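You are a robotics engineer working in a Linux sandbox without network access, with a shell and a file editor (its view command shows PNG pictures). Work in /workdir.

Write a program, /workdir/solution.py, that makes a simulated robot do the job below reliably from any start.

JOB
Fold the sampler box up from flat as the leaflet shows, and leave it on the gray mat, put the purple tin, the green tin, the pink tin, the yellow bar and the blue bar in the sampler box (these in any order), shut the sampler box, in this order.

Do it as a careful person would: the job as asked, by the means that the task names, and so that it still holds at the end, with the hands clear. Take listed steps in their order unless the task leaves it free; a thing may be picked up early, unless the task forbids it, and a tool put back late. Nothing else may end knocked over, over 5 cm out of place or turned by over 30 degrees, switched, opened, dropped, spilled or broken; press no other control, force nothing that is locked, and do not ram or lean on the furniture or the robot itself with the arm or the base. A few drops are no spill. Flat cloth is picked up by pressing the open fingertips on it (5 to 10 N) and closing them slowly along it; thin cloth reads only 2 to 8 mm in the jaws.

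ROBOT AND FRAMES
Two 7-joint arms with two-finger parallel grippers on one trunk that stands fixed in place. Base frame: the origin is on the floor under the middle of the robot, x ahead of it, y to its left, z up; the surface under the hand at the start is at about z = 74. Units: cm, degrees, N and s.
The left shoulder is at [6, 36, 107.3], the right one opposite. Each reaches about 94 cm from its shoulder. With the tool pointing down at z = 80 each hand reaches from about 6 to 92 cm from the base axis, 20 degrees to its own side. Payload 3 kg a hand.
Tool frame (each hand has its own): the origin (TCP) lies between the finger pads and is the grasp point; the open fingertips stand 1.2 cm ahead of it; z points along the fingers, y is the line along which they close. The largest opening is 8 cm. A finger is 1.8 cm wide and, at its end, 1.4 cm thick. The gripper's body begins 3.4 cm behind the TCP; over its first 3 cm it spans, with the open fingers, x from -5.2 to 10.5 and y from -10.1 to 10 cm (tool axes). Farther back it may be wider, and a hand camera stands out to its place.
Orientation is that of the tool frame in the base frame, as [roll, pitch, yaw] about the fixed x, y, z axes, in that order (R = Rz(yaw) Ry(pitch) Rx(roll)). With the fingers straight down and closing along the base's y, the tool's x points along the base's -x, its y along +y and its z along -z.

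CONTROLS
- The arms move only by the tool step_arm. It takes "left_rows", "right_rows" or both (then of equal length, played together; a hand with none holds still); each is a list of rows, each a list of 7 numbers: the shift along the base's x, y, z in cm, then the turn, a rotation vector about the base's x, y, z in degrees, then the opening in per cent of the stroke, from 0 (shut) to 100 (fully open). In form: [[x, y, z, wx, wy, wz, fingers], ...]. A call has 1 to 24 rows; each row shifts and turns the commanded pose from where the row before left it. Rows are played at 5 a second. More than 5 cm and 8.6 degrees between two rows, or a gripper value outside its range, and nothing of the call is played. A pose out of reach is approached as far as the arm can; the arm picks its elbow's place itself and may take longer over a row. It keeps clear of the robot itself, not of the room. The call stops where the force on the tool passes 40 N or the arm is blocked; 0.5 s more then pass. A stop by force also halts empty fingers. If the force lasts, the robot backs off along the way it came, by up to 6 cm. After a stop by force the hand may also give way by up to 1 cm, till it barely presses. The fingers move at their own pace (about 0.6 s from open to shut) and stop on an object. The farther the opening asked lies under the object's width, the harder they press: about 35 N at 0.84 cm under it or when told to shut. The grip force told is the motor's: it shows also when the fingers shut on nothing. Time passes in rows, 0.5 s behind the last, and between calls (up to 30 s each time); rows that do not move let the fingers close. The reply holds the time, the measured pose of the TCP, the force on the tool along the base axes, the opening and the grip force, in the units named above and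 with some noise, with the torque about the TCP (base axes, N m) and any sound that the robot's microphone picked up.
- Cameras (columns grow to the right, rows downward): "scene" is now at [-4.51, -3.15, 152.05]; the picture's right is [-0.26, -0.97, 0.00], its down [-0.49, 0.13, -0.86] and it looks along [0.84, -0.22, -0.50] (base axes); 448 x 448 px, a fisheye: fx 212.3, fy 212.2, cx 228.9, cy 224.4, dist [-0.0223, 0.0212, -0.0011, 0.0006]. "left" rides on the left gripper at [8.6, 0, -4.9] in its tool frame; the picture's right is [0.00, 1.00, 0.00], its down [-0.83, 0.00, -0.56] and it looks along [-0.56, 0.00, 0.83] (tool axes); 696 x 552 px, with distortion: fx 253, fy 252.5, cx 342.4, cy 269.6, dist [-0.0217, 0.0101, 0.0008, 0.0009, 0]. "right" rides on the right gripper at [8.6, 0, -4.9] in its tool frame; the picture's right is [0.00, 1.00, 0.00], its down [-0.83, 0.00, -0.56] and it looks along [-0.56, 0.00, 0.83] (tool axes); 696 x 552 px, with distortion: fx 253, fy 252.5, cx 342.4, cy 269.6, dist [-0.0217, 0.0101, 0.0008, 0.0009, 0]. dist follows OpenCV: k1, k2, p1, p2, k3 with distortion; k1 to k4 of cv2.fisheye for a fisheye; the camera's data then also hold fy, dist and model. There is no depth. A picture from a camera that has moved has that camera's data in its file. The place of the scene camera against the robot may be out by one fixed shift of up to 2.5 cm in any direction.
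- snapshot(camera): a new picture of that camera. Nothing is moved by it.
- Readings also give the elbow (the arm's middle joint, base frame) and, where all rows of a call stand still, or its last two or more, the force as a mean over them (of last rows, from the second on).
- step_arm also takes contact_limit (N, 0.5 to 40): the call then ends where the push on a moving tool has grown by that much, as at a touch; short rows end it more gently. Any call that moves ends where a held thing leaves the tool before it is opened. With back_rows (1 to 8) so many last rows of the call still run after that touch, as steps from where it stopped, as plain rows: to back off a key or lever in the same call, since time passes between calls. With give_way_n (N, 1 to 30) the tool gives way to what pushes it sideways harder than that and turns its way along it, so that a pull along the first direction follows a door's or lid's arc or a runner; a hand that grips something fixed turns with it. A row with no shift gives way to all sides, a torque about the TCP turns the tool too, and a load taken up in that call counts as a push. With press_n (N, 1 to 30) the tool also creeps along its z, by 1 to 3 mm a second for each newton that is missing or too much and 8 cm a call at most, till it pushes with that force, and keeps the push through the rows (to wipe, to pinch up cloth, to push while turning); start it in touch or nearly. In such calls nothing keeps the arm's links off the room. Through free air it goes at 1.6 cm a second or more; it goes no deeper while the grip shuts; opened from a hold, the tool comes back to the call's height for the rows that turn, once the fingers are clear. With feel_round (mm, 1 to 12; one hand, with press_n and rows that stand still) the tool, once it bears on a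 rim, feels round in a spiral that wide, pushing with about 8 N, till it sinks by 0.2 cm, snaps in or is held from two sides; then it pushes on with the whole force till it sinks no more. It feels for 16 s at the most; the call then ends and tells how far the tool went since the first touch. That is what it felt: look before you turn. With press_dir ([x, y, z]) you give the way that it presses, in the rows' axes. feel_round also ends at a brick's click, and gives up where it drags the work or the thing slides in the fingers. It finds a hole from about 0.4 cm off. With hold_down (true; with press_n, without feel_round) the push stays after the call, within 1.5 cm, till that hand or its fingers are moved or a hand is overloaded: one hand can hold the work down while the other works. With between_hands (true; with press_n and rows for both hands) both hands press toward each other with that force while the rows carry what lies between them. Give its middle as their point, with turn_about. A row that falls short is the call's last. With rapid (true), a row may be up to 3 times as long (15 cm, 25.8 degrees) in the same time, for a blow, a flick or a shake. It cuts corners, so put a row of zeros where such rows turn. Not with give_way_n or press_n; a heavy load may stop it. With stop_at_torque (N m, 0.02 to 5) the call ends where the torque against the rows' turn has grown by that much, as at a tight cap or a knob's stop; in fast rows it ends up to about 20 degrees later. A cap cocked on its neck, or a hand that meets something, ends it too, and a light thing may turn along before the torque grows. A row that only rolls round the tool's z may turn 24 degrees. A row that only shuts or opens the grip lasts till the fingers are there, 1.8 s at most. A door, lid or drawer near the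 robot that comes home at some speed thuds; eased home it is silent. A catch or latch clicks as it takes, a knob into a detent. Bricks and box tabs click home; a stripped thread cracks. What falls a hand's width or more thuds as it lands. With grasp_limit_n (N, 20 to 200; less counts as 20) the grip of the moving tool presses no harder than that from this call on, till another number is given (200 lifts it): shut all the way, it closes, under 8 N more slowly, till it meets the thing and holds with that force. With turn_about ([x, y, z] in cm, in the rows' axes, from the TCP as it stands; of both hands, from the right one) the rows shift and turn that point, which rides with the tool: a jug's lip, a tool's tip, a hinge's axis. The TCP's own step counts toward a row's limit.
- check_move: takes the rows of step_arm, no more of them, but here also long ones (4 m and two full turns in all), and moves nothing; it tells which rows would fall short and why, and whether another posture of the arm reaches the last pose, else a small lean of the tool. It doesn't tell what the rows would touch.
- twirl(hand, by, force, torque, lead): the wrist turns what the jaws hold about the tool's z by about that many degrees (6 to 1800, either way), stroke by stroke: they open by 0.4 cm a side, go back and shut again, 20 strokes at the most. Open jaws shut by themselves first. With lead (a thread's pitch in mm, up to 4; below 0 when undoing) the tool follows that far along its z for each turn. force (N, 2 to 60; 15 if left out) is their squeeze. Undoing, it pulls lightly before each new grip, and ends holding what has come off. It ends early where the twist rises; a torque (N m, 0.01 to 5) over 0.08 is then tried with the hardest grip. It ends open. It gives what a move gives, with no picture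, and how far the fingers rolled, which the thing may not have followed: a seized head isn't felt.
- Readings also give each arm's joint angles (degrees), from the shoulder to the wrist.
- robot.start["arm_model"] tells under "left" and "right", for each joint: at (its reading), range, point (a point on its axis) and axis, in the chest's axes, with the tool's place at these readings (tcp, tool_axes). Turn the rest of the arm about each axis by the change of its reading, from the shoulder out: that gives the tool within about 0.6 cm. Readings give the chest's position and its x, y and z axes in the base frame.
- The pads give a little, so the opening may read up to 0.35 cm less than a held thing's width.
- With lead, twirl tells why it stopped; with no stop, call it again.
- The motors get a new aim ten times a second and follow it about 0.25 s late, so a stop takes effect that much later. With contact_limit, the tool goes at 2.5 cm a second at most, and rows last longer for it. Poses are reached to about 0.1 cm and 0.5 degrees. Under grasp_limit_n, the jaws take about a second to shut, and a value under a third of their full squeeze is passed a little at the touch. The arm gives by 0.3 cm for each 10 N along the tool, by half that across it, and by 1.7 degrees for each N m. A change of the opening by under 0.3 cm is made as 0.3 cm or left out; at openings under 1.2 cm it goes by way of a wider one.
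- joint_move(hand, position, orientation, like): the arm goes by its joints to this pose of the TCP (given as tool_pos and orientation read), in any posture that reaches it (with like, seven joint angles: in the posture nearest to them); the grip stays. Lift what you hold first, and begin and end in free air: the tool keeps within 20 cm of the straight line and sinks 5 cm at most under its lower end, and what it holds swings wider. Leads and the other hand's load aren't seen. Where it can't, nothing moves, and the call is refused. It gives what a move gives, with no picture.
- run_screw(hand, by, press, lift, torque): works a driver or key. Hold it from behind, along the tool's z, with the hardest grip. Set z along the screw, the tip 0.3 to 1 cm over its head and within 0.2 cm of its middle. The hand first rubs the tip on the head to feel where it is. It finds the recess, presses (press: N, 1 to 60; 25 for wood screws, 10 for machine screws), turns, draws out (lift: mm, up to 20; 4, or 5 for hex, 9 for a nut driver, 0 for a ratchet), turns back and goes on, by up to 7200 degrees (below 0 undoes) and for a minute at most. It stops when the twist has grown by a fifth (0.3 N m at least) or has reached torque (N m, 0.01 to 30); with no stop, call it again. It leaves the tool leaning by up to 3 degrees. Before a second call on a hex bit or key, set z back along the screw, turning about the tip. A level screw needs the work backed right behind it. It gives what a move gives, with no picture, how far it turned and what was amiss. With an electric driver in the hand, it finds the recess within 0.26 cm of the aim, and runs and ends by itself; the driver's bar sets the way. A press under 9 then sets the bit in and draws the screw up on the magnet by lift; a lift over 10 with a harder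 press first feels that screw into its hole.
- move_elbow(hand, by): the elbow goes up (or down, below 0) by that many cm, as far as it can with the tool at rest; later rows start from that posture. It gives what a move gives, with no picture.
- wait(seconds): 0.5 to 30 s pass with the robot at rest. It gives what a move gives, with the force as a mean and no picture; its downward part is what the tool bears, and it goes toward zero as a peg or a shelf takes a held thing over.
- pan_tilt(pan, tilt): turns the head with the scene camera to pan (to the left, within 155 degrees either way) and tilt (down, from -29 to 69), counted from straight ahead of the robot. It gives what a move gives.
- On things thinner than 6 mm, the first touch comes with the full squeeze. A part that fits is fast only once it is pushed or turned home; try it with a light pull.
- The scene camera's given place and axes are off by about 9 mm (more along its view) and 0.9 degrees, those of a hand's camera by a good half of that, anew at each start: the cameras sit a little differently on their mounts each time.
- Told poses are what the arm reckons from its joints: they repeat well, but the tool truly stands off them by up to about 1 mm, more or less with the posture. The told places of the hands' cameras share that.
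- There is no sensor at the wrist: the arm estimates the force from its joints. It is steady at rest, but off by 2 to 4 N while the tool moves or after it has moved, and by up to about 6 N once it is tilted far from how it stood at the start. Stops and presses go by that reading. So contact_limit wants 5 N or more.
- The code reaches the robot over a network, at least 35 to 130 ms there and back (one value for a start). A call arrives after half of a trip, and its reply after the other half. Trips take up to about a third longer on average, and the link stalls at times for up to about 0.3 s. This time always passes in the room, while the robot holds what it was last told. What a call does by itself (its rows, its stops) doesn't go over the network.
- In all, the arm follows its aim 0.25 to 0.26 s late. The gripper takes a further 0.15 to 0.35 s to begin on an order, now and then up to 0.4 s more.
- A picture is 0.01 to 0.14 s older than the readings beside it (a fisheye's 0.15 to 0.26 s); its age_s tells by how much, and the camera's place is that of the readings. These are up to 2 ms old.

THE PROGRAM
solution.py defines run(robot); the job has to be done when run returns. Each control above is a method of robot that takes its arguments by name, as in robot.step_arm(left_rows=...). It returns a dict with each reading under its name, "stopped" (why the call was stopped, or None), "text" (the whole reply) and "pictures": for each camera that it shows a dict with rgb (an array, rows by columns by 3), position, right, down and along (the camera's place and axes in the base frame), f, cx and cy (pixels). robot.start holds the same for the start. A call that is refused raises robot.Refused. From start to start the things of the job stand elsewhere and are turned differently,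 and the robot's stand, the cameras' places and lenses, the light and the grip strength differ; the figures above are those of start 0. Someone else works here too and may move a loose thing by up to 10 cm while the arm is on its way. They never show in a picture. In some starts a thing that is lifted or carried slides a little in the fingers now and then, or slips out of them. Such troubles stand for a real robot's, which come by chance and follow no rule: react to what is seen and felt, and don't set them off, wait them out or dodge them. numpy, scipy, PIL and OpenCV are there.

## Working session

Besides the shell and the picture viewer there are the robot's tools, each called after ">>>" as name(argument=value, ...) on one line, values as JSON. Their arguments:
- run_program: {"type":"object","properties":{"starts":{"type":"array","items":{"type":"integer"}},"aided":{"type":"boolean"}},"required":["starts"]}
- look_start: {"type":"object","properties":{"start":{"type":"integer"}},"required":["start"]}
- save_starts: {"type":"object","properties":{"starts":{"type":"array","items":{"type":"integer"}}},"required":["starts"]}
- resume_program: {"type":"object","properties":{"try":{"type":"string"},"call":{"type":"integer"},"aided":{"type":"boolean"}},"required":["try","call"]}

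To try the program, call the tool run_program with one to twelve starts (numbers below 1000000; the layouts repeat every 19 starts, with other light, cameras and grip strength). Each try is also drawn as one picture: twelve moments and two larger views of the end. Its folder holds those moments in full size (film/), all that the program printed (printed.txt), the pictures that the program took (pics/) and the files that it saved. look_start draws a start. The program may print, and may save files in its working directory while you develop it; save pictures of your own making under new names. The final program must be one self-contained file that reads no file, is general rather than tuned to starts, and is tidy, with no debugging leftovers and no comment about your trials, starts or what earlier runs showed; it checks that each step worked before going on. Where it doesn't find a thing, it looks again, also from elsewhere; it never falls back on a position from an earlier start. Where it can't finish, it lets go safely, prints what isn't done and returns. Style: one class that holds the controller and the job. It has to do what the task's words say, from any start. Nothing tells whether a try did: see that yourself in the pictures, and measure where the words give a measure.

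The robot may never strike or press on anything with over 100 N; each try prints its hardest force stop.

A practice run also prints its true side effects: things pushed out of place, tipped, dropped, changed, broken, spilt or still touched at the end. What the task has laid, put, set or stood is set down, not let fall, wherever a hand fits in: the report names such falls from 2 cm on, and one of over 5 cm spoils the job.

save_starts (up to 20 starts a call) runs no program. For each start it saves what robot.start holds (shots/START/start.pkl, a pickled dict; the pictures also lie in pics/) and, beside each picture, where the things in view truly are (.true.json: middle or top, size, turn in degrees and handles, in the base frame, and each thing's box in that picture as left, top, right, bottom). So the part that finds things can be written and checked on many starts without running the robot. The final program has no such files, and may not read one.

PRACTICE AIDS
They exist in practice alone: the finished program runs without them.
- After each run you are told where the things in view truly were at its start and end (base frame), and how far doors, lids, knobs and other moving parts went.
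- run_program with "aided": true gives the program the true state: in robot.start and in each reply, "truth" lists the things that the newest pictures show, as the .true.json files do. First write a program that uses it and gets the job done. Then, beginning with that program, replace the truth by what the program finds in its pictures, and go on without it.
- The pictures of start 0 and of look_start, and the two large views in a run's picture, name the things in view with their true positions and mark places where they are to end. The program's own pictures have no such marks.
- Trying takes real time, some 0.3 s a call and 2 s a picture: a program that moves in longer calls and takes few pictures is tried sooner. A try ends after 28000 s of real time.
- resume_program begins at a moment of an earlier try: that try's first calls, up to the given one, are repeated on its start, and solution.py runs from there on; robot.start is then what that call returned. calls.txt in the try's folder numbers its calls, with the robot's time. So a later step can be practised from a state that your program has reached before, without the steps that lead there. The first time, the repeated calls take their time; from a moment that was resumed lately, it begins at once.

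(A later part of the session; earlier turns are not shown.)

>>> run_program(starts=[30,21,22,23,24,25,26,27], aided=true)

```text
start 30: the program ran to its end; ended at 155 s after 111 calls; force stops 0; side effects: none; picture: runs/055_start30/film.png
truly, at the start (base frame, cm): sampler box middle [50.0, -8.2, 74.2], turned 169.0 degrees; gray mat top [52.1, -11.0, 74.0], turned -90.0 degrees; purple tin middle [48.4, 17.7, 75.9], turned -141.0 degrees; sampler box inside top [50.0, -8.3, 74.3], turned 169.0 degrees; green tin middle [42.8, 24.8, 75.9], turned -141.0 degrees; pink tin middle [37.2, 31.8, 75.9], turned -141.0 degrees; yellow bar middle [51.8, 25.6, 75.9], turned -141.0 degrees; blue bar middle [45.6, 33.4, 75.9], turned -141.0 degrees; cream prep board middle [45.7, 27.1, 74.5], turned -141.0 degrees; sampler box right side middle [38.4, -5.9, 74.2], turned to -0.0 degrees (shut 90.0, open 0.0); sampler box right front ear middle [40.5, 4.1, 74.2], turned to -0.0 degrees (shut 90.0, open 0.0); sampler box right back ear middle [36.5, -15.8, 74.2], turned to 0.0 degrees (shut 90.0, open 0.0); sampler box front wall middle [52.0, 1.8, 74.2], turned to -0.0 degrees (shut 90.0, open 0.0); sampler box back wall middle [48.0, -18.2, 74.2], turned to -0.0 degrees (shut 90.0, open 0.0); sampler box wall top middle [52.6, 4.7, 74.2], turned to -0.0 degrees (shut 90.0, open 0.0); sampler box inner wall middle [53.1, 7.5, 74.2], turned to -0.0 degrees (shut 90.0, open 0.0)
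truly, at the end (base frame, cm): sampler box middle [50.0, -8.2, 74.2], turned 169.0 degrees; gray mat top [52.1, -11.0, 74.0], turned -90.0 degrees; purple tin middle [50.5, -7.2, 75.2], turned -141.0 degrees; sampler box inside top [50.0, -8.3, 74.3], turned 169.0 degrees; green tin middle [46.0, -11.6, 75.2], turned 129.0 degrees; pink tin middle [52.5, -13.0, 75.2], turned 128.0 degrees; yellow bar middle [45.3, -5.6, 75.2], turned -102.0 degrees; blue bar middle [55.3, -7.5, 75.2], turned -101.0 degrees; sampler box back wall middle [48.0, -18.2, 74.2], turned to 0.0 degrees (shut 90.0, open 0.0); sampler box left back ear middle [59.5, -20.4, 74.2], turned to 0.0 degrees (shut 90.0, open 0.0); sampler box right back ear middle [36.5, -15.8, 74.2], turned to 0.0 degrees (shut 90.0, open 0.0); sampler box left side middle [61.5, -10.5, 74.2], turned to 0.0 degrees (shut 90.0, open 0.0); sampler box right side middle [38.4, -5.9, 74.2], turned to 0.0 degrees (shut 90.0, open 0.0); sampler box lid middle [46.1, -27.8, 74.2], turned to -0.0 degrees (shut 90.0, open 0.0); sampler box lid flap middle [44.3, -36.9, 74.2], turned to -0.0 degrees (shut 90.0, open 0.0); sampler box front wall middle [52.0, 1.8, 74.2], turned to 0.0 degrees (shut 90.0, open 0.0)
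truly, parts that move: sampler box right side turns from 90 (shut) to 0 (open) degrees: -0 at the start, -0 to -0 on the way, 0 at the end; sampler box right front ear turns from 90 (shut) to 0 (open) degrees: -0 at the start, -0 to -0 on the way, 0 at the end; sampler box right back ear turns from 90 (shut) to 0 (open) degrees: 0 at the start, 0 to 0 on the way, 0 at the end; sampler box front wall turns from 90 (shut) to 0 (open) degrees: -0 at the start, -0 to -0 on the way, 0 at the end; sampler box back wall turns from 90 (shut) to 0 (open) degrees: -0 at the start, -0 to -0 on the way, 0 at the end; sampler box wall top turns from 90 (shut) to 0 (open) degrees: -0 at the start, -0 to -0 on the way, -0 at the end; sampler box inner wall turns from 90 (shut) to 0 (open) degrees: -0 at the start, -0 to -0 on the way, -0 at the end; sampler box left lid wing turns from 90 (shut) to 0 (open) degrees: 0 at the start, 0 to 0 on the way, 0 at the end

start 21: the program ran to its end; ended at 146 s after 111 calls; force stops 0; side effects: none; picture: runs/055_start21/film.png
truly, at the start (base frame, cm): sampler box middle [63.7, -1.5, 74.2], turned 172.0 degrees; gray mat top [62.1, -1.0, 74.0], turned -90.0 degrees; purple tin middle [74.1, 40.3, 75.9], turned -54.0 degrees; sampler box inside top [63.7, -1.7, 74.3], turned 172.0 degrees; green tin middle [66.8, 35.0, 75.9], turned -54.0 degrees; pink tin middle [59.6, 29.6, 75.9], turned -54.0 degrees; yellow bar middle [66.4, 44.0, 75.9], turned -54.0 degrees; blue bar middle [58.3, 38.1, 75.9], turned -54.0 degrees; sampler box right side middle [52.1, 0.0, 74.2], turned to -0.0 degrees (shut 90.0, open 0.0); sampler box right back ear middle [50.8, -10.0, 74.2], turned to 0.0 degrees (shut 90.0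, open 0.0); sampler box back wall middle [62.4, -11.6, 74.2], turned to -0.0 degrees (shut 90.0, open 0.0); sampler box right front ear middle [53.4, 10.1, 74.2], turned to -0.0 degrees (shut 90.0, open 0.0); sampler box front wall middle [65.1, 8.6, 74.2], turned to -0.0 degrees (shut 90.0, open 0.0); sampler box wall top middle [65.5, 11.5, 74.2], turned to -0.0 degrees (shut 90.0, open 0.0); sampler box left side middle [75.4, -3.1, 74.2], turned to -0.0 degrees (shut 90.0, open 0.0); cream prep board middle [64.6, 37.9, 74.5], turned -54.0 degrees
truly, at the end (base frame, cm): sampler box middle [63.7, -1.5, 74.2], turned 172.0 degrees; gray mat top [62.1, -1.0, 74.0], turned -90.0 degrees; purple tin middle [64.2, -0.5, 75.2], turned -53.0 degrees; sampler box inside top [63.7, -1.7, 74.3], turned 172.0 degrees; green tin middle [60.0, -4.9, 75.2], turned -144.0 degrees; pink tin middle [66.3, -6.2, 75.2], turned -145.0 degrees; yellow bar middle [58.9, 0.8, 75.2], turned -97.0 degrees; blue bar middle [69.0, -0.5, 75.2], turned -97.0 degrees; sampler box back wall middle [62.4, -11.6, 74.2], turned to 0.0 degrees (shut 90.0, open 0.0); sampler box right back ear middle [50.8, -10.0, 74.2], turned to 0.0 degrees (shut 90.0, open 0.0); sampler box left back ear middle [74.0, -13.1, 74.2], turned to 0.0 degrees (shut 90.0, open 0.0); sampler box right side middle [52.1, 0.0, 74.2], turned to 0.0 degrees (shut 90.0, open 0.0); sampler box left side middle [75.4, -3.1, 74.2], turned to 0.0 degrees (shut 90.0, open 0.0); sampler box lid middle [61.1, -21.3, 74.2], turned to -0.0 degrees (shut 90.0, open 0.0); sampler box lid flap middle [59.9, -30.5, 74.2], turned to 0.0 degrees (shut 90.0, open 0.0); sampler box front wall middle [65.1, 8.6, 74.2], turned to 0.0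 degrees (shut 90.0, open 0.0)
truly, parts that move: sampler box right side turns from 90 (shut) to 0 (open) degrees: -0 at the start, -0 to -0 on the way, 0 at the end; sampler box right back ear turns from 90 (shut) to 0 (open) degrees: 0 at the start, 0 to 0 on the way, 0 at the end; sampler box back wall turns from 90 (shut) to 0 (open) degrees: -0 at the start, -0 to -0 on the way, 0 at the end; sampler box right front ear turns from 90 (shut) to 0 (open) degrees: -0 at the start, -0 to -0 on the way, 0 at the end; sampler box front wall turns from 90 (shut) to 0 (open) degrees: -0 at the start, -0 to -0 on the way, 0 at the end; sampler box wall top turns from 90 (shut) to 0 (open) degrees: -0 at the start, -0 to -0 on the way, -0 at the end; sampler box left side turns from 90 (shut) to 0 (open) degrees: -0 at the start, -0 to -0 on the way, 0 at the end; sampler box lid flap turns from 90 (shut) to 0 (open) degrees: 0 at the start, 0 to 0 on the way, 0 at the end

start 22: the program ran to its end; ended at 153 s after 115 calls; force stops 0; side effects: none; picture: runs/055_start22/film.png
truly, at the start (base frame, cm): sampler box middle [52.3, -12.8, 74.2], turned -179.0 degrees; gray mat top [52.1, -6.0, 74.0], turned -90.0 degrees; purple tin middle [62.1, 22.3, 75.9], turned -172.0 degrees; sampler box inside top [52.3, -12.9, 74.3], turned -179.0 degrees; green tin middle [60.9, 31.2, 75.9], turned -172.0 degrees; pink tin middle [59.6, 40.1, 75.9], turned -172.0 degrees; yellow bar middle [69.1, 27.3, 75.9], turned -172.0 degrees; blue bar middle [67.7, 37.2, 75.9], turned -172.0 degrees; box leaflet middle [80.1, -6.0, 87.3], turned -90.0 degrees; sampler box left side middle [64.0, -12.6, 74.2], turned to -0.0 degrees (shut 90.0, open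 0.0); sampler box left front ear middle [63.8, -2.4, 74.2], turned to -0.0 degrees (shut 90.0, open 0.0); sampler box left back ear middle [64.2, -22.7, 74.2], turned to 0.0 degrees (shut 90.0, open 0.0); sampler box front wall middle [52.1, -2.6, 74.2], turned to -0.0 degrees (shut 90.0, open 0.0); sampler box back wall middle [52.5, -23.0, 74.2], turned to -0.0 degrees (shut 90.0, open 0.0); sampler box wall top middle [52.1, 0.3, 74.2], turned to -0.0 degrees (shut 90.0, open 0.0); sampler box inner wall middle [52.0, 3.2, 74.2], turned to -0.0 degrees (shut 90.0, open 0.0)
truly, at the end (base frame, cm): sampler box middle [52.3, -12.8, 74.2], turned -179.0 degrees; gray mat top [52.1, -6.0, 74.0], turned -90.0 degrees; purple tin middle [52.4, -11.6, 75.2], turned -171.0 degrees; sampler box inside top [52.3, -12.9, 74.3], turned -179.0 degrees; green tin middle [48.9, -16.7, 75.2], turned 98.0 degrees; pink tin middle [55.6, -16.8, 75.2], turned 94.0 degrees; yellow bar middle [47.0, -11.2, 75.2], turned -89.0 degrees; blue bar middle [57.2, -11.0, 75.2], turned -89.0 degrees; sampler box back wall middle [52.5, -23.0, 74.2], turned to 0.0 degrees (shut 90.0, open 0.0); sampler box right back ear middle [40.7, -23.1, 74.2], turned to 0.0 degrees (shut 90.0, open 0.0); sampler box left back ear middle [64.2, -22.7, 74.2], turned to 0.0 degrees (shut 90.0, open 0.0); sampler box right side middle [40.5, -13.0, 74.2], turned to 0.0 degrees (shut 90.0, open 0.0); sampler box left side middle [64.0, -12.6, 74.2], turned to 0.0 degrees (shut 90.0, open 0.0); sampler box lid middle [52.6, -32.7, 74.2], turned to -0.0 degrees (shut 90.0, open 0.0); sampler box lid flap middle [52.8, -42.0, 74.2], turned to -0.0 degrees (shut 90.0, open 0.0); sampler box front wall middle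 [52.1, -2.6, 74.2], turned to 0.0 degrees (shut 90.0, open 0.0)
truly, parts that move: sampler box left side turns from 90 (shut) to 0 (open) degrees: -0 at the start, -0 to -0 on the way, 0 at the end; sampler box left front ear turns from 90 (shut) to 0 (open) degrees: -0 at the start, -0 to -0 on the way, 0 at the end; sampler box left back ear turns from 90 (shut) to 0 (open) degrees: 0 at the start, 0 to 0 on the way, 0 at the end; sampler box front wall turns from 90 (shut) to 0 (open) degrees: -0 at the start, -0 to -0 on the way, 0 at the end; sampler box back wall turns from 90 (shut) to 0 (open) degrees: -0 at the start, -0 to -0 on the way, 0 at the end; sampler box wall top turns from 90 (shut) to 0 (open) degrees: -0 at the start, -0 to -0 on the way, -0 at the end; sampler box inner wall turns from 90 (shut) to 0 (open) degrees: -0 at the start, -0 to -0 on the way, -0 at the end; sampler box lid flap turns from 90 (shut) to 0 (open) degrees: 0 at the start, 0 to 0 on the way, -0 at the end

start 23: the program ran to its end; ended at 161 s after 133 calls; force stops 0; side effects: none; picture: runs/055_start23/film.png
truly, at the start (base frame, cm): sampler box middle [51.2, -7.1, 74.2], turned 152.0 degrees; gray mat top [52.1, -1.0, 74.0], turned -90.0 degrees; purple tin middle [51.0, 32.4, 75.9], turned 132.0 degrees; sampler box inside top [51.1, -7.3, 74.3], turned 152.0 degrees; green tin middle [57.7, 38.4, 75.9], turned 132.0 degrees; pink tin middle [64.5, 44.4, 75.9], turned 132.0 degrees; yellow bar middle [59.0, 29.4, 75.9], turned 132.0 degrees; blue bar middle [66.5, 36.0, 75.9], turned 132.0 degrees; box leaflet middle [80.1, -1.0, 87.3], turned -90.0 degrees; sampler box left side middle [61.6, -12.6, 74.2], turned to -0.0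 degrees (shut 90.0, open 0.0); cream prep board middle [60.2, 35.6, 74.5], turned 132.0 degrees; sampler box left front ear middle [66.3, -3.6, 74.2], turned to -0.0 degrees (shut 90.0, open 0.0); sampler box left back ear middle [56.9, -21.6, 74.2], turned to 0.0 degrees (shut 90.0, open 0.0); sampler box front wall middle [55.9, 1.9, 74.2], turned to -0.0 degrees (shut 90.0, open 0.0); sampler box right front ear middle [45.5, 7.3, 74.2], turned to -0.0 degrees (shut 90.0, open 0.0); sampler box back wall middle [46.5, -16.2, 74.2], turned to -0.0 degrees (shut 90.0, open 0.0)
truly, at the end (base frame, cm): sampler box middle [51.2, -7.1, 74.2], turned 152.0 degrees; gray mat top [52.1, -1.0, 74.0], turned -90.0 degrees; purple tin middle [52.1, -6.2, 75.2], turned 132.0 degrees; sampler box inside top [51.1, -7.3, 74.3], turned 152.0 degrees; green tin middle [46.5, -9.3, 75.2], turned 42.0 degrees; pink tin middle [64.5, 44.4, 75.9], turned 132.0 degrees; yellow bar middle [47.4, -3.2, 75.2], turned 62.0 degrees; blue bar middle [56.6, -7.9, 75.2], turned 62.0 degrees; sampler box back wall middle [46.5, -16.2, 74.2], turned to 0.0 degrees (shut 90.0, open 0.0); sampler box left back ear middle [56.9, -21.6, 74.2], turned to 0.0 degrees (shut 90.0, open 0.0); sampler box left side middle [61.6, -12.6, 74.2], turned to 0.0 degrees (shut 90.0, open 0.0); sampler box lid middle [41.9, -24.8, 74.2], turned to -0.0 degrees (shut 90.0, open 0.0); sampler box right back ear middle [36.1, -10.7, 74.2], turned to 0.0 degrees (shut 90.0, open 0.0); sampler box right side middle [40.8, -1.7, 74.2], turned to 0.0 degrees (shut 90.0, open 0.0); sampler box lid flap middle [37.6, -33.1, 74.2], turned to 0.0 degrees (shut 90.0, open 0.0); sampler box front wall middle [55.9,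 1.9, 74.2], turned to 0.0 degrees (shut 90.0, open 0.0)
truly, parts that move: sampler box left side turns from 90 (shut) to 0 (open) degrees: -0 at the start, -0 to -0 on the way, 0 at the end; sampler box left front ear turns from 90 (shut) to 0 (open) degrees: -0 at the start, -0 to -0 on the way, 0 at the end; sampler box left back ear turns from 90 (shut) to 0 (open) degrees: 0 at the start, 0 to 0 on the way, 0 at the end; sampler box front wall turns from 90 (shut) to 0 (open) degrees: -0 at the start, -0 to -0 on the way, 0 at the end; sampler box right front ear turns from 90 (shut) to 0 (open) degrees: -0 at the start, -0 to -0 on the way, 0 at the end; sampler box back wall turns from 90 (shut) to 0 (open) degrees: -0 at the start, -0 to -0 on the way, 0 at the end; sampler box left lid wing turns from 90 (shut) to 0 (open) degrees: 0 at the start, 0 to 0 on the way, 0 at the end; sampler box lid flap turns from 90 (shut) to 0 (open) degrees: 0 at the start, 0 to 0 on the way, 0 at the end
pack the pink tin: stopped in row 2 (left hand): the arm was blocked (forearm on something outside); the commanded pose is now the measured one
again: pack the pink tin t=134 #105
pack the pink tin: stopped in row 6 (left hand): the arm was blocked; the commanded pose is now the measured one
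again: pack the pink tin t=148 #119
pack the pink tin: stopped in row 5 (left hand): the arm was blocked (forearm on something outside); the commanded pose is now the measured one
again: pack the pink tin t=161 #133

start 24: the program ran to its end; ended at 156 s after 112 calls; force stops 0; side effects: none; picture: runs/055_start24/film.png
truly, at the start (base frame, cm): sampler box middle [56.4, -6.2, 74.2], turned -155.0 degrees; gray mat top [62.1, -11.0, 74.0], turned -90.0 degrees; purple tin middle [63.0, 32.2, 75.9], turned 75.0 degrees; sampler box inside top [56.4, -6.4, 74.3], turned -155.0 degrees; green tin middle [71.7, 29.9, 75.9], turned 75.0 degrees; pink tin middle [80.4, 27.5, 75.9], turned 75.0 degrees; yellow bar middle [64.9, 23.8, 75.9], turned 75.0 degrees; blue bar middle [74.6, 21.2, 75.9], turned 75.0 degrees; sampler box right back ear middle [50.1, -20.4, 74.2], turned to 0.0 degrees (shut 90.0, open 0.0); sampler box right side middle [45.7, -11.2, 74.2], turned to 0.0 degrees (shut 90.0, open 0.0); sampler box back wall middle [60.7, -15.5, 74.2], turned to -0.0 degrees (shut 90.0, open 0.0); sampler box right lid wing middle [55.3, -29.2, 74.2], turned to 0.0 degrees (shut 90.0, open 0.0); sampler box right front ear middle [41.4, -2.0, 74.2], turned to -0.0 degrees (shut 90.0, open 0.0); sampler box lid middle [64.8, -24.3, 74.2], turned to 0.0 degrees (shut 90.0, open 0.0); cream prep board middle [70.8, 26.3, 74.5], turned 75.0 degrees; sampler box front wall middle [52.0, 3.0, 74.2], turned to -0.0 degrees (shut 90.0, open 0.0)
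truly, at the end (base frame, cm): sampler box middle [56.4, -6.2, 74.2], turned -155.0 degrees; gray mat top [62.1, -11.0, 74.0], turned -90.0 degrees; purple tin middle [56.2, -5.1, 75.2], turned 76.0 degrees; sampler box inside top [56.4, -6.4, 74.3], turned -155.0 degrees; green tin middle [55.2, -11.3, 75.2], turned -14.0 degrees; pink tin middle [61.1, -8.7, 75.2], turned -15.0 degrees; yellow bar middle [51.1, -6.9, 75.2], turned 115.0 degrees; blue bar middle [60.3, -2.6, 75.2], turned 115.0 degrees; sampler box back wall middle [60.7, -15.5, 74.2], turned to 0.0 degrees (shut 90.0, open 0.0); sampler box left back ear middle [71.3, -10.4, 74.2], turned to 0.0 degrees (shut 90.0, open 0.0); sampler box right back ear middle [50.1, -20.4, 74.2], turned to 0.0 degrees (shut 90.0, open 0.0); sampler box left side middle [67.0, -1.2, 74.2], turned to 0.0 degrees (shut 90.0, open 0.0); sampler box right side middle [45.7, -11.2, 74.2], turned to 0.0 degrees (shut 90.0, open 0.0); sampler box lid middle [64.8, -24.3, 74.2], turned to -0.0 degrees (shut 90.0, open 0.0); sampler box lid flap middle [68.8, -32.7, 74.2], turned to -0.0 degrees (shut 90.0, open 0.0); sampler box front wall middle [52.0, 3.0, 74.2], turned to 0.0 degrees (shut 90.0, open 0.0)
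truly, parts that move: sampler box right back ear turns from 90 (shut) to 0 (open) degrees: 0 at the start, 0 to 0 on the way, 0 at the end; sampler box right side turns from 90 (shut) to 0 (open) degrees: 0 at the start, 0 to 0 on the way, 0 at the end; sampler box back wall turns from 90 (shut) to 0 (open) degrees: -0 at the start, -0 to -0 on the way, 0 at the end; sampler box right lid wing turns from 90 (shut) to 0 (open) degrees: 0 at the start, 0 to 0 on the way, 0 at the end; sampler box right front ear turns from 90 (shut) to 0 (open) degrees: -0 at the start, -0 to -0 on the way, 0 at the end; sampler box lid turns from 90 (shut) to 0 (open) degrees: 0 at the start, 0 to 0 on the way, -0 at the end; sampler box front wall turns from 90 (shut) to 0 (open) degrees: -0 at the start, -0 to -0 on the way, 0 at the end; sampler box lid flap turns from 90 (shut) to 0 (open) degrees: 0 at the start, 0 to 0 on the way, -0 at the end

start 25: the program ran to its end; ended at 140 s after 111 calls; force stops 0; side effects: none; picture: runs/055_start25/film.png
truly, at the start (base frame, cm): sampler box middle [60.6, -7.9, 74.2], turned 153.0 degrees; gray mat top [62.1, -6.0, 74.0], turned -90.0 degrees; purple tin middle [67.1, 24.2, 75.9], turned 172.0 degrees; sampler box inside top [60.5, -8.0, 74.3], turned 153.0 degrees; green tin middle [68.3, 33.2, 75.9], turned 172.0 degrees; pink tin middle [69.6, 42.1, 75.9], turned 172.0 degrees; yellow bar middle [75.2, 27.2, 75.9], turned 172.0 degrees; blue bar middle [76.5, 37.1, 75.9], turned 172.0 degrees; sampler box back wall middle [56.0, -17.0, 74.2], turned to -0.0 degrees (shut 90.0, open 0.0); sampler box right back ear middle [45.5, -11.7, 74.2], turned to 0.0 degrees (shut 90.0, open 0.0); sampler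 box lid middle [51.6, -25.7, 74.2], turned to 0.0 degrees (shut 90.0, open 0.0); sampler box right lid wing middle [41.9, -21.2, 74.2], turned to 0.0 degrees (shut 90.0, open 0.0); sampler box right side middle [50.0, -2.6, 74.2], turned to 0.0 degrees (shut 90.0, open 0.0); sampler box left back ear middle [66.5, -22.2, 74.2], turned to 0.0 degrees (shut 90.0, open 0.0); sampler box left lid wing middle [61.1, -30.8, 74.2], turned to 0.0 degrees (shut 90.0, open 0.0); sampler box lid flap middle [47.5, -34.0, 74.2], turned to 0.0 degrees (shut 90.0, open 0.0)
truly, at the end (base frame, cm): sampler box middle [60.6, -7.9, 74.2], turned 153.0 degrees; gray mat top [62.1, -6.0, 74.0], turned -90.0 degrees; purple tin middle [61.3, -7.0, 75.2], turned 172.0 degrees; sampler box inside top [60.5, -8.0, 74.3], turned 153.0 degrees; green tin middle [55.8, -10.0, 75.2], turned 82.0 degrees; pink tin middle [61.8, -13.1, 75.2], turned 82.0 degrees; yellow bar middle [56.6, -4.1, 75.2], turned -116.0 degrees; blue bar middle [65.8, -8.7, 75.2], turned -117.0 degrees; sampler box back wall middle [56.0, -17.0, 74.2], turned to 0.0 degrees (shut 90.0, open 0.0); sampler box left back ear middle [66.5, -22.2, 74.2], turned to 0.0 degrees (shut 90.0, open 0.0); sampler box right back ear middle [45.5, -11.7, 74.2], turned to 0.0 degrees (shut 90.0, open 0.0); sampler box left side middle [71.1, -13.1, 74.2], turned to 0.0 degrees (shut 90.0, open 0.0); sampler box right side middle [50.0, -2.6, 74.2], turned to 0.0 degrees (shut 90.0, open 0.0); sampler box lid middle [51.6, -25.7, 74.2], turned to -0.0 degrees (shut 90.0, open 0.0); sampler box lid flap middle [47.5, -34.0, 74.2], turned to -0.0 degrees (shut 90.0, open 0.0); sampler box front wall middle [65.1, 1.3, 74.2], turned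 to 0.0 degrees (shut 90.0, open 0.0)
truly, parts that move: sampler box back wall turns from 90 (shut) to 0 (open) degrees: -0 at the start, -0 to -0 on the way, 0 at the end; sampler box right back ear turns from 90 (shut) to 0 (open) degrees: 0 at the start, 0 to 0 on the way, 0 at the end; sampler box lid turns from 90 (shut) to 0 (open) degrees: 0 at the start, 0 to 0 on the way, -0 at the end; sampler box right lid wing turns from 90 (shut) to 0 (open) degrees: 0 at the start, 0 to 0 on the way, 0 at the end; sampler box right side turns from 90 (shut) to 0 (open) degrees: 0 at the start, 0 to 0 on the way, 0 at the end; sampler box left back ear turns from 90 (shut) to 0 (open) degrees: 0 at the start, 0 to 0 on the way, 0 at the end; sampler box left lid wing turns from 90 (shut) to 0 (open) degrees: 0 at the start, 0 to 0 on the way, 0 at the end; sampler box lid flap turns from 90 (shut) to 0 (open) degrees: 0 at the start, 0 to 0 on the way, -0 at the end

start 26: the program ran to its end; ended at 221 s after 181 calls; force stops 0; side effects: none; picture: runs/055_start26/film.png
truly, at the start (base frame, cm): sampler box middle [57.2, -8.2, 74.2], turned -160.0 degrees; gray mat top [62.1, -11.0, 74.0], turned -90.0 degrees; purple tin middle [64.5, 22.4, 75.9], turned -104.0 degrees; sampler box inside top [57.3, -8.3, 74.3], turned -160.0 degrees; green tin middle [55.8, 24.6, 75.9], turned -104.0 degrees; pink tin middle [47.1, 26.8, 75.9], turned -104.0 degrees; yellow bar middle [62.5, 30.8, 75.9], turned -104.0 degrees; blue bar middle [52.8, 33.2, 75.9], turned -104.0 degrees; cream prep board middle [56.7, 28.2, 74.5], turned -104.0 degrees; sampler box right side middle [46.1, -12.1, 74.2], turned to 0.0 degrees (shut 90.0, open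 0.0); sampler box right front ear middle [42.7, -2.5, 74.2], turned to -0.0 degrees (shut 90.0, open 0.0); sampler box front wall middle [53.8, 1.4, 74.2], turned to -0.0 degrees (shut 90.0, open 0.0); sampler box wall top middle [52.8, 4.2, 74.2], turned to -0.0 degrees (shut 90.0, open 0.0); sampler box right back ear middle [49.5, -21.7, 74.2], turned to 0.0 degrees (shut 90.0, open 0.0); sampler box inner wall middle [51.9, 6.9, 74.2], turned to -0.0 degrees (shut 90.0, open 0.0); sampler box back wall middle [60.6, -17.8, 74.2], turned to -0.0 degrees (shut 90.0, open 0.0)
truly, at the end (base frame, cm): sampler box middle [57.2, -8.2, 74.2], turned -160.0 degrees; gray mat top [62.1, -11.0, 74.0], turned -90.0 degrees; purple tin middle [57.1, -6.9, 75.2], turned -104.0 degrees; sampler box inside top [57.3, -8.3, 74.3], turned -160.0 degrees; green tin middle [55.5, -13.0, 75.2], turned 141.0 degrees; pink tin middle [61.7, -10.9, 75.2], turned 130.0 degrees; yellow bar middle [51.7, -8.2, 75.2], turned -70.0 degrees; blue bar middle [61.4, -4.7, 75.2], turned -71.0 degrees; sampler box back wall middle [60.6, -17.8, 74.2], turned to 0.0 degrees (shut 90.0, open 0.0); sampler box left back ear middle [71.7, -13.8, 74.2], turned to 0.2 degrees (shut 90.0, open 0.0); sampler box right back ear middle [49.5, -21.7, 74.2], turned to 0.2 degrees (shut 90.0, open 0.0); sampler box left side middle [68.3, -4.3, 74.2], turned to 0.0 degrees (shut 90.0, open 0.0); sampler box right side middle [46.1, -12.1, 74.2], turned to 0.0 degrees (shut 90.0, open 0.0); sampler box lid middle [63.9, -27.0, 74.2], turned to -0.0 degrees (shut 90.0, open 0.0); sampler box lid flap middle [67.0, -35.8, 74.2], turned to -0.0 degrees (shut 90.0, open 0.0); sampler box front wall middle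 [53.8, 1.4, 74.2], turned to 0.4 degrees (shut 90.0, open 0.0)
truly, parts that move: sampler box right side turns from 90 (shut) to 0 (open) degrees: 0 at the start, 0 to 0 on the way, 0 at the end; sampler box right front ear turns from 90 (shut) to 0 (open) degrees: -0 at the start, -0 to -0 on the way, 0 at the end; sampler box front wall turns from 90 (shut) to 0 (open) degrees: -0 at the start, -0 to 0.5 on the way, 0.4 at the end; sampler box wall top turns from 90 (shut) to 0 (open) degrees: -0 at the start, -0.4 to -0 on the way, -0.4 at the end; sampler box right back ear turns from 90 (shut) to 0 (open) degrees: 0 at the start, 0 to 0.2 on the way, 0.2 at the end; sampler box inner wall turns from 90 (shut) to 0 (open) degrees: -0 at the start, -0.5 to -0 on the way, -0.4 at the end; sampler box back wall turns from 90 (shut) to 0 (open) degrees: -0 at the start, -0 to -0 on the way, 0 at the end; sampler box right lid wing turns from 90 (shut) to 0 (open) degrees: 0 at the start, 0 to 0 on the way, 0 at the end
pack the green tin: stopped in row 4 (left hand): the held thing left the tool; the commanded pose is now the measured one
again: pack the green tin t=122 #93
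pack the green tin: stopped in row 4 (left hand): the held thing left the tool; the commanded pose is now the measured one
again: pack the green tin t=146 #114
pack the pink tin: stopped in row 7 (left hand): the held thing left the tool; the commanded pose is now the measured one
again: pack the pink tin t=196 #159

start 27: the program ran to its end; ended at 149 s after 111 calls; force stops 0; side effects: none; picture: runs/055_start27/film.png
truly, at the start (base frame, cm): sampler box middle [58.5, -7.8, 74.2], turned 173.0 degrees; gray mat top [57.1, -6.0, 74.0], turned -90.0 degrees; purple tin middle [58.8, 23.8, 75.9], turned -125.0 degrees; sampler box inside top [58.5, -7.9, 74.3], turned 173.0 degrees; green tin middle [51.4, 28.9, 75.9], turned -125.0 degrees; pink tin middle [44.1, 34.1, 75.9], turned -125.0 degrees; yellow bar middle [59.9, 32.3, 75.9], turned -125.0 degrees; blue bar middle [51.7, 38.0, 75.9], turned -125.0 degrees; cream prep board middle [53.6, 32.0, 74.5], turned -125.0 degrees; sampler box right side middle [46.8, -6.5, 74.2], turned to -0.0 degrees (shut 90.0, open 0.0); sampler box right front ear middle [48.0, 3.7, 74.2], turned to -0.0 degrees (shut 90.0, open 0.0); sampler box right back ear middle [45.7, -16.5, 74.2], turned to 0.0 degrees (shut 90.0, open 0.0); sampler box front wall middle [59.6, 2.3, 74.2], turned to -0.0 degrees (shut 90.0, open 0.0); sampler box wall top middle [60.0, 5.2, 74.2], turned to -0.0 degrees (shut 90.0, open 0.0); sampler box back wall middle [57.3, -17.9, 74.2], turned to -0.0 degrees (shut 90.0, open 0.0); sampler box inner wall middle [60.3, 8.1, 74.2], turned to -0.0 degrees (shut 90.0, open 0.0)
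truly, at the end (base frame, cm): sampler box middle [58.5, -7.8, 74.2], turned 173.0 degrees; gray mat top [57.1, -6.0, 74.0], turned -90.0 degrees; purple tin middle [59.0, -6.5, 75.2], turned -126.0 degrees; sampler box inside top [58.5, -7.9, 74.3], turned 173.0 degrees; green tin middle [54.7, -11.5, 75.2], turned 145.0 degrees; pink tin middle [61.4, -12.3, 75.2], turned 145.0 degrees; yellow bar middle [53.5, -5.4, 75.2], turned -96.0 degrees; blue bar middle [63.8, -6.6, 75.2], turned -96.0 degrees; sampler box back wall middle [57.3, -17.9, 74.2], turned to 0.0 degrees (shut 90.0, open 0.0); sampler box left back ear middle [69.0, -19.2, 74.2], turned to 0.0 degrees (shut 90.0, open 0.0); sampler box right back ear middle [45.7, -16.5, 74.2], turned to 0.0 degrees (shut 90.0, open 0.0); sampler box left side middle [70.2, -9.1, 74.2], turned to 0.0 degrees (shut 90.0, open 0.0); sampler box right side middle [46.8, -6.5, 74.2], turned to 0.0 degrees (shut 90.0, open 0.0); sampler box lid middle [56.2, -27.6, 74.2], turned to -0.0 degrees (shut 90.0, open 0.0); sampler box lid flap middle [55.1, -36.9, 74.2], turned to 0.0 degrees (shut 90.0, open 0.0); sampler box front wall middle [59.6, 2.3, 74.2], turned to 0.0 degrees (shut 90.0, open 0.0)
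truly, parts that move: sampler box right side turns from 90 (shut) to 0 (open) degrees: -0 at the start, -0 to -0 on the way, 0 at the end; sampler box right front ear turns from 90 (shut) to 0 (open) degrees: -0 at the start, -0 to -0 on the way, 0 at the end; sampler box right back ear turns from 90 (shut) to 0 (open) degrees: 0 at the start, 0 to 0 on the way, 0 at the end; sampler box front wall turns from 90 (shut) to 0 (open) degrees: -0 at the start, -0 to -0 on the way, 0 at the end; sampler box wall top turns from 90 (shut) to 0 (open) degrees: -0 at the start, -0 to -0 on the way, -0 at the end; sampler box back wall turns from 90 (shut) to 0 (open) degrees: -0 at the start, -0 to -0 on the way, 0 at the end; sampler box inner wall turns from 90 (shut) to 0 (open) degrees: -0 at the start, -0 to -0 on the way, -0 at the end; sampler box lid flap turns from 90 (shut) to 0 (open) degrees: 0 at the start, 0 to 0 on the way, 0 at the end
```

```bash
cd /workdir; for n in 30 21 22 23 24 25 27; do echo "-- $n"; grep -h "MOVED\|NOTE\|STOP\|!!" runs/055_start$n/trace.txt | cut -c1-170; grep "in hand" runs/055_start$n/trace.txt | cut -c11-90 | awk 'END{print NR" in-hand lines"}'; done; echo; grep -v "look" runs/055_start26/trace.txt | cut -c1-150 | head -90
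```

```text
-- 30
5 in-hand lines
-- 21
5 in-hand lines
-- 22
  MOVED pink tin [ 4.1 -4.7  0. ] tilt 0 t=131
5 in-hand lines
-- 23
  STOP t=125 #94 stopped in row 2 (left hand): the arm was blocked (forearm on something outside); the commanded pose is now the measured one
  STOP t=139 #108 stopped in row 6 (left hand): the arm was blocked; the commanded pose is now the measured one
  STOP t=153 #122 stopped in row 5 (left hand): the arm was blocked (forearm on something outside); the commanded pose is now the measured one
4 in-hand lines
-- 24
5 in-hand lines
-- 25
5 in-hand lines
-- 27
5 in-hand lines

  calibrate True mat [ 62.  -10.5] L8 224:0.82 242:0.79 97:0.87 168:0.81 135:0.85 205:0.80 193:0.84 218:0.81 at 57.3 -8.1 199.6 err 0.11 0.10 -0.1 
== pack the yellow bar t=22 #14
  spot L9 yellow bar x1 misfit 0.02 at [-18.3 -35.2   0.6] err [ 0.23  0.37 -0.36] tilt 0
  spot L11 yellow bar x2 misfit 0.02 at [-18.  -35.1   1. ] err [-0.    0.17  0.08] tilt 0
  in hand yellow bar [-0.  -0.1  0.9] tilt 0 gap 3.55 tipz 8.0 t=35.2
  spot L13 yellow bar x1 misfit 0.03 at [ 5.1 -1.7  7.4] err [0.05 0.16 0.03] tilt 0
  spot L15 yellow bar x1 misfit 0.02 at [ 5.2 -1.7  0.3] err [ 0.12  0.09 -0.01] tilt 0
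done t=47 #33 q6=32| L 0.0 6.1 11.1 F 0 0 -3 g4.3 | R -0.0 33.1 17.9 F 0 0 1 g8.0 | box 0.2 0.2 y0 
== pack the blue bar t=47 #33
  spot L16 blue bar x1 misfit 0.04 at [ -9.8 -40.7   0.6] err [ 0.04  0.48 -0.37] tilt 0
  spot L18 blue bar x2 misfit 0.04 at [ -9.6 -40.5   1.1] err [-0.02  0.17  0.14] tilt 0
  in hand blue bar [-0.   0.   0.8] tilt 0 gap 3.55 tipz 8.0 t=60.8
  spot L20 blue bar x1 misfit 0.04 at [-5.4 -1.8  7.4] err [ 0.21  0.23 -0.1 ] tilt 1
  spot L22 blue bar x1 misfit 0.02 at [-5.  -1.8  0.2] err [ 0.14  0.15 -0.03] tilt 0
done t=72 #52 q6=21| L -0.0 6.2 11.0 F -0 1 -1 g4.2 | R -0.0 33.0 18.0 F 1 2 0 g8.0 | box 0.2 0.2 y0 
== pack the purple tin t=72 #52
  spot L23 purple tin x1 misfit 0.04 at [-17.3 -26.4   0.6] err [ 0.22  0.29 -0.36] tilt 0
  spot L25 purple tin x2 misfit 0.04 at [-17.1 -26.4   0.9] err [ 0.06  0.19 -0.03] tilt 0
  in hand purple tin [ 0.1 -0.1  0.7] tilt 0 gap 4.1 tipz 7.9 t=86.2
  spot L27 purple tin x1 misfit 0.08 at [0.3 1.6 7.8] err [-0.22 -0.    0.12] tilt 1
  spot L29 purple tin x1 misfit 0.03 at [-0.4 -1.2  0.3] err [ 0.15  0.19 -0.01] tilt 0
done t=98 #71 q6=37| L -0.0 6.0 11.0 F -0 1 -1 g4.9 | R 0.0 33.0 18.0 F 0 2 0 g8.0 | box 0.2 0.2 y0 
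== pack the green tin t=98 #71
  spot L30 green tin x1 misfit 0.02 at [ -9.6 -31.5   0.6] err [ 0.07  0.31 -0.36] tilt 0
  spot L32 green tin x2 misfit 0.04 at [ -9.6 -31.4   0.9] err [ 0.07  0.2  -0.09] tilt 0
  in hand green tin [ 0.1 -0.1  0.7] tilt 0 gap 4.1 tipz 8.0 t=111.9
  STOP t=113 #82 stopped in row 4 (left hand): the held thing left the tool; the commanded pose is now the measured one
  at stop t=113 #82 q6=25| L -6.0 -21.6 8.0 F -0 2 -2 g2.5 | R 0.0 33.1 18.0 F 0 3 0 g8.0 | box 0.2 0.2 y0 
  in hand green tin [ 2.2 -2.4  7.9] tilt 11 gap 2.54 tipz 8.0 t=113.1
>> pack the green tin: stopped in row 4 (left hand): the held thing left the tool; the commanded pose is now the measured one
  spot L34 green tin x1 None None
  spot L36 green tin x1 None None
  spot L38 green tin x1 None None
>> again: pack the green tin t=122 #93
  spot L39 green tin x1 misfit 0.02 at [ -3.3 -20.5   0.6] err [-0.01  0.29  0.44] tilt 4
  spot L41 green tin x2 misfit 0.05 at [ -3.2 -20.4   0.1] err [-0.    0.17 -0.08] tilt 4
  STOP t=136 #103 stopped in row 4 (left hand): the held thing left the tool; the commanded pose is now the measured one
  at stop t=136 #103 q6=26| L -3.2 -20.4 7.2 F 1 1 -2 g2.6 | R -0.0 33.1 18.1 F 0 1 1 g8.0 | box 0.2 0.1 y1 
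  in hand green tin [-0.1 -0.9  7.4] tilt 5 gap 2.57 tipz 7.2 t=135.8
>> pack the green tin: stopped in row 4 (left hand): the held thing left the tool; the commanded pose is now the measured one
  spot L43 green tin x1 None None
  spot L45 green tin x1 None None
  spot L47 green tin x1 None None
>> again: pack the green tin t=146 #114
  spot L48 green tin x1 misfit 0.02 at [ -3.3 -19.7   0.6] err [-0.03  0.29  0.44] tilt 5
  spot L50 green tin x2 misfit 0.05 at [ -3.4 -19.5   0. ] err [ 0.09  0.16 -0.12] tilt 5
  in hand green tin [ 0.2 -0.1  0.7] tilt 5 gap 4.13 tipz 8.0 t=159.5
  spot L52 green tin x1 misfit 0.08 at [3.2 3.3 7.8] err [0.05 0.32 0.07] tilt 6
  spot L54 green tin x1 misfit 0.03 at [3.2 4.1 0.2] err [ 0.15  0.06 -0.02] tilt 0
done t=169 #133 q6=25| L -0.0 6.0 10.9 F 0 0 -1 g5.0 | R 0.0 33.1 18.4 F 0 1 0 g8.0 | box 0.2 0.1 y0 
== pack the pink tin t=169 #133
  spot L55 pink tin x1 misfit 0.02 at [ -2.1 -36.6   0.6] err [-0.08  0.34 -0.36] tilt 0
  MOVED pink tin [6.1 0.9 0. ] tilt 0 t=175
  spot L57 pink tin x2 None None
  spot L57 pink tin x1 misfit 0.05 at [ -8.9 -35.1   0.6] err [ 0.38  0.21 -0.36] tilt 0
  spot L59 pink tin x2 misfit 0.03 at [ -8.5 -35.1   1. ] err [-0.04  0.11  0.04] tilt 0
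  in hand pink tin [ 0.  -0.   0.8] tilt 0 gap 4.1 tipz 8.1 t=185.6
  STOP t=188 #148 stopped in row 7 (left hand): the held thing left the tool; the commanded pose is now the measured one
  at stop t=188 #148 q6=20| L -5.8 -14.6 8.0 F -1 0 -1 g0.3 | R 0.0 33.0 18.4 F -0 2 1 g8.0 | box 0.2 0.1 y0 
  in hand pink tin [4.1 4.  8.1] tilt 4 gap 0.35 tipz 8.0 t=188.0
>> pack the pink tin: stopped in row 7 (left hand): the held thing left the tool; the commanded pose is now the measured one
  spot L61 pink tin x1 None None
  spot L63 pink tin x1 None None
  spot L65 pink tin x1 None None
>> again: pack the pink tin t=196 #159
  spot L66 pink tin x1 misfit 0.03 at [ -6.  -20.5   0.6] err [-0.    0.23  0.44] tilt 4
  spot L68 pink tin x2 misfit 0.05 at [ -6.  -20.3   0.1] err [ 0.04  0.08 -0.06] tilt 4
  in hand pink tin [ 0.1 -0.1  0.8] tilt 4 gap 4.17 tipz 8.0 t=209.8
  spot L70 pink tin x1 misfit 0.10 at [-3.5  3.3  7.8] err [0.04 0.54 0.3 ] tilt 4
  spot L72 pink tin x1 misfit 0.02 at [-3.4  4.2  0.2] err [ 0.18  0.07 -0.01] tilt 0
done t=220 #178 q6=24| L -0.1 6.0 11.1 F -1 -0 -2 g4.9 | R -0.0 33.0 18.6 F 1 1 0 g8.0 | box 0.2 0.1 y0 
  spot L74 green tin x1 misfit 0.03 at [3.2 4.1 0.2] err [ 0.17  0.05 -0.02] tilt 0
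  spot L74 purple tin x1 misfit 0.03 at [-0.4 -1.2  0.3] err [ 0.15  0.18 -0.  ] tilt 0
  spot L74 yellow bar x1 misfit 0.02 at [ 5.2 -1.7  0.2] err [ 0.16  0.09 -0.02] tilt 0
  spot L74 pink tin x1 misfit 0.02 at [-3.4  4.2  0.2] err [ 0.19  0.08 -0.01] tilt 0
  spot L74 blue bar x1 misfit 0.03 at [-5.1 -1.8  0.2] err [ 0.13  0.11 -0.04] tilt 0
== shut the lid t=221 #181
```

```bash
cd /workdir && tail -22 runs/055_start23/trace.txt | cut -c1-200; python3 -c "
import cv2
im=cv2.imread('runs/055_start23/film.png'); print(im.shape)"; ls runs/055_start23 runs/055_start23/film | grep -v look_
```

```text
  spot L45 pink tin x1 misfit 0.04 at [ 11.8 -52.3   0.6] err [ 0.37  0.23 -0.36] tilt 0
  STOP t=139 #108 stopped in row 6 (left hand): the arm was blocked; the commanded pose is now the measured one
  at stop t=139 #108 q6=40| L 12.0 -47.0 9.5 F 1 0 -0 g6.8 | R -0.0 32.8 18.1 F -2 -1 1 g8.0 | box -0.0 -0.1 y-0 
>> pack the pink tin: stopped in row 6 (left hand): the arm was blocked; the commanded pose is now the measured one
  look L46 127:0.81 at 51.1 -7.1 152.5 err -0.06 -0.03 0.2 
  spot L47 pink tin x1 None None
  look L48 123:0.81 at 51.1 -7.1 152.5 err -0.05 -0.00 0.3 
  spot L49 pink tin x1 None None
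  look L50 130:0.81 at 51.1 -7.1 152.5 err -0.06 -0.04 0.2 
  spot L51 pink tin x1 None None
>> again: pack the pink tin t=148 #119
  spot L52 pink tin x1 misfit 0.04 at [ 11.8 -52.2   0.6] err [ 0.27  0.21 -0.36] tilt 0
  STOP t=153 #122 stopped in row 5 (left hand): the arm was blocked (forearm on something outside); the commanded pose is now the measured one
  at stop t=153 #122 q6=40| L 14.7 -39.7 16.2 F 1 1 0 g6.5 | R -0.0 32.9 18.4 F 1 -0 1 g8.0 | box -0.0 -0.1 y-0 
>> pack the pink tin: stopped in row 5 (left hand): the arm was blocked (forearm on something outside); the commanded pose is now the measured one
  look L53 126:0.80 at 51.1 -7.2 152.5 err -0.07 -0.06 0.3 
  spot L54 pink tin x1 None None
  look L55 122:0.80 at 51.1 -7.1 152.5 err -0.08 -0.05 0.2 
  spot L56 pink tin x1 None None
  look L57 130:0.80 at 51.2 -7.2 152.5 err -0.04 -0.06 0.2 
  spot L58 pink tin x1 None None
>> again: pack the pink tin t=161 #133
(1000, 1280, 3)
runs/055_start23:
calls.txt
film
film.png
pics
printed.txt
solution.py
trace.txt

runs/055_start23/film:
00_0s.png
01_14s.png
02_27s.png
03_45s.png
04_59s.png
05_71s.png
06_85s.png
07_97s.png
08_111s.png
09_132s.png
10_147s.png
11_161s.png
```

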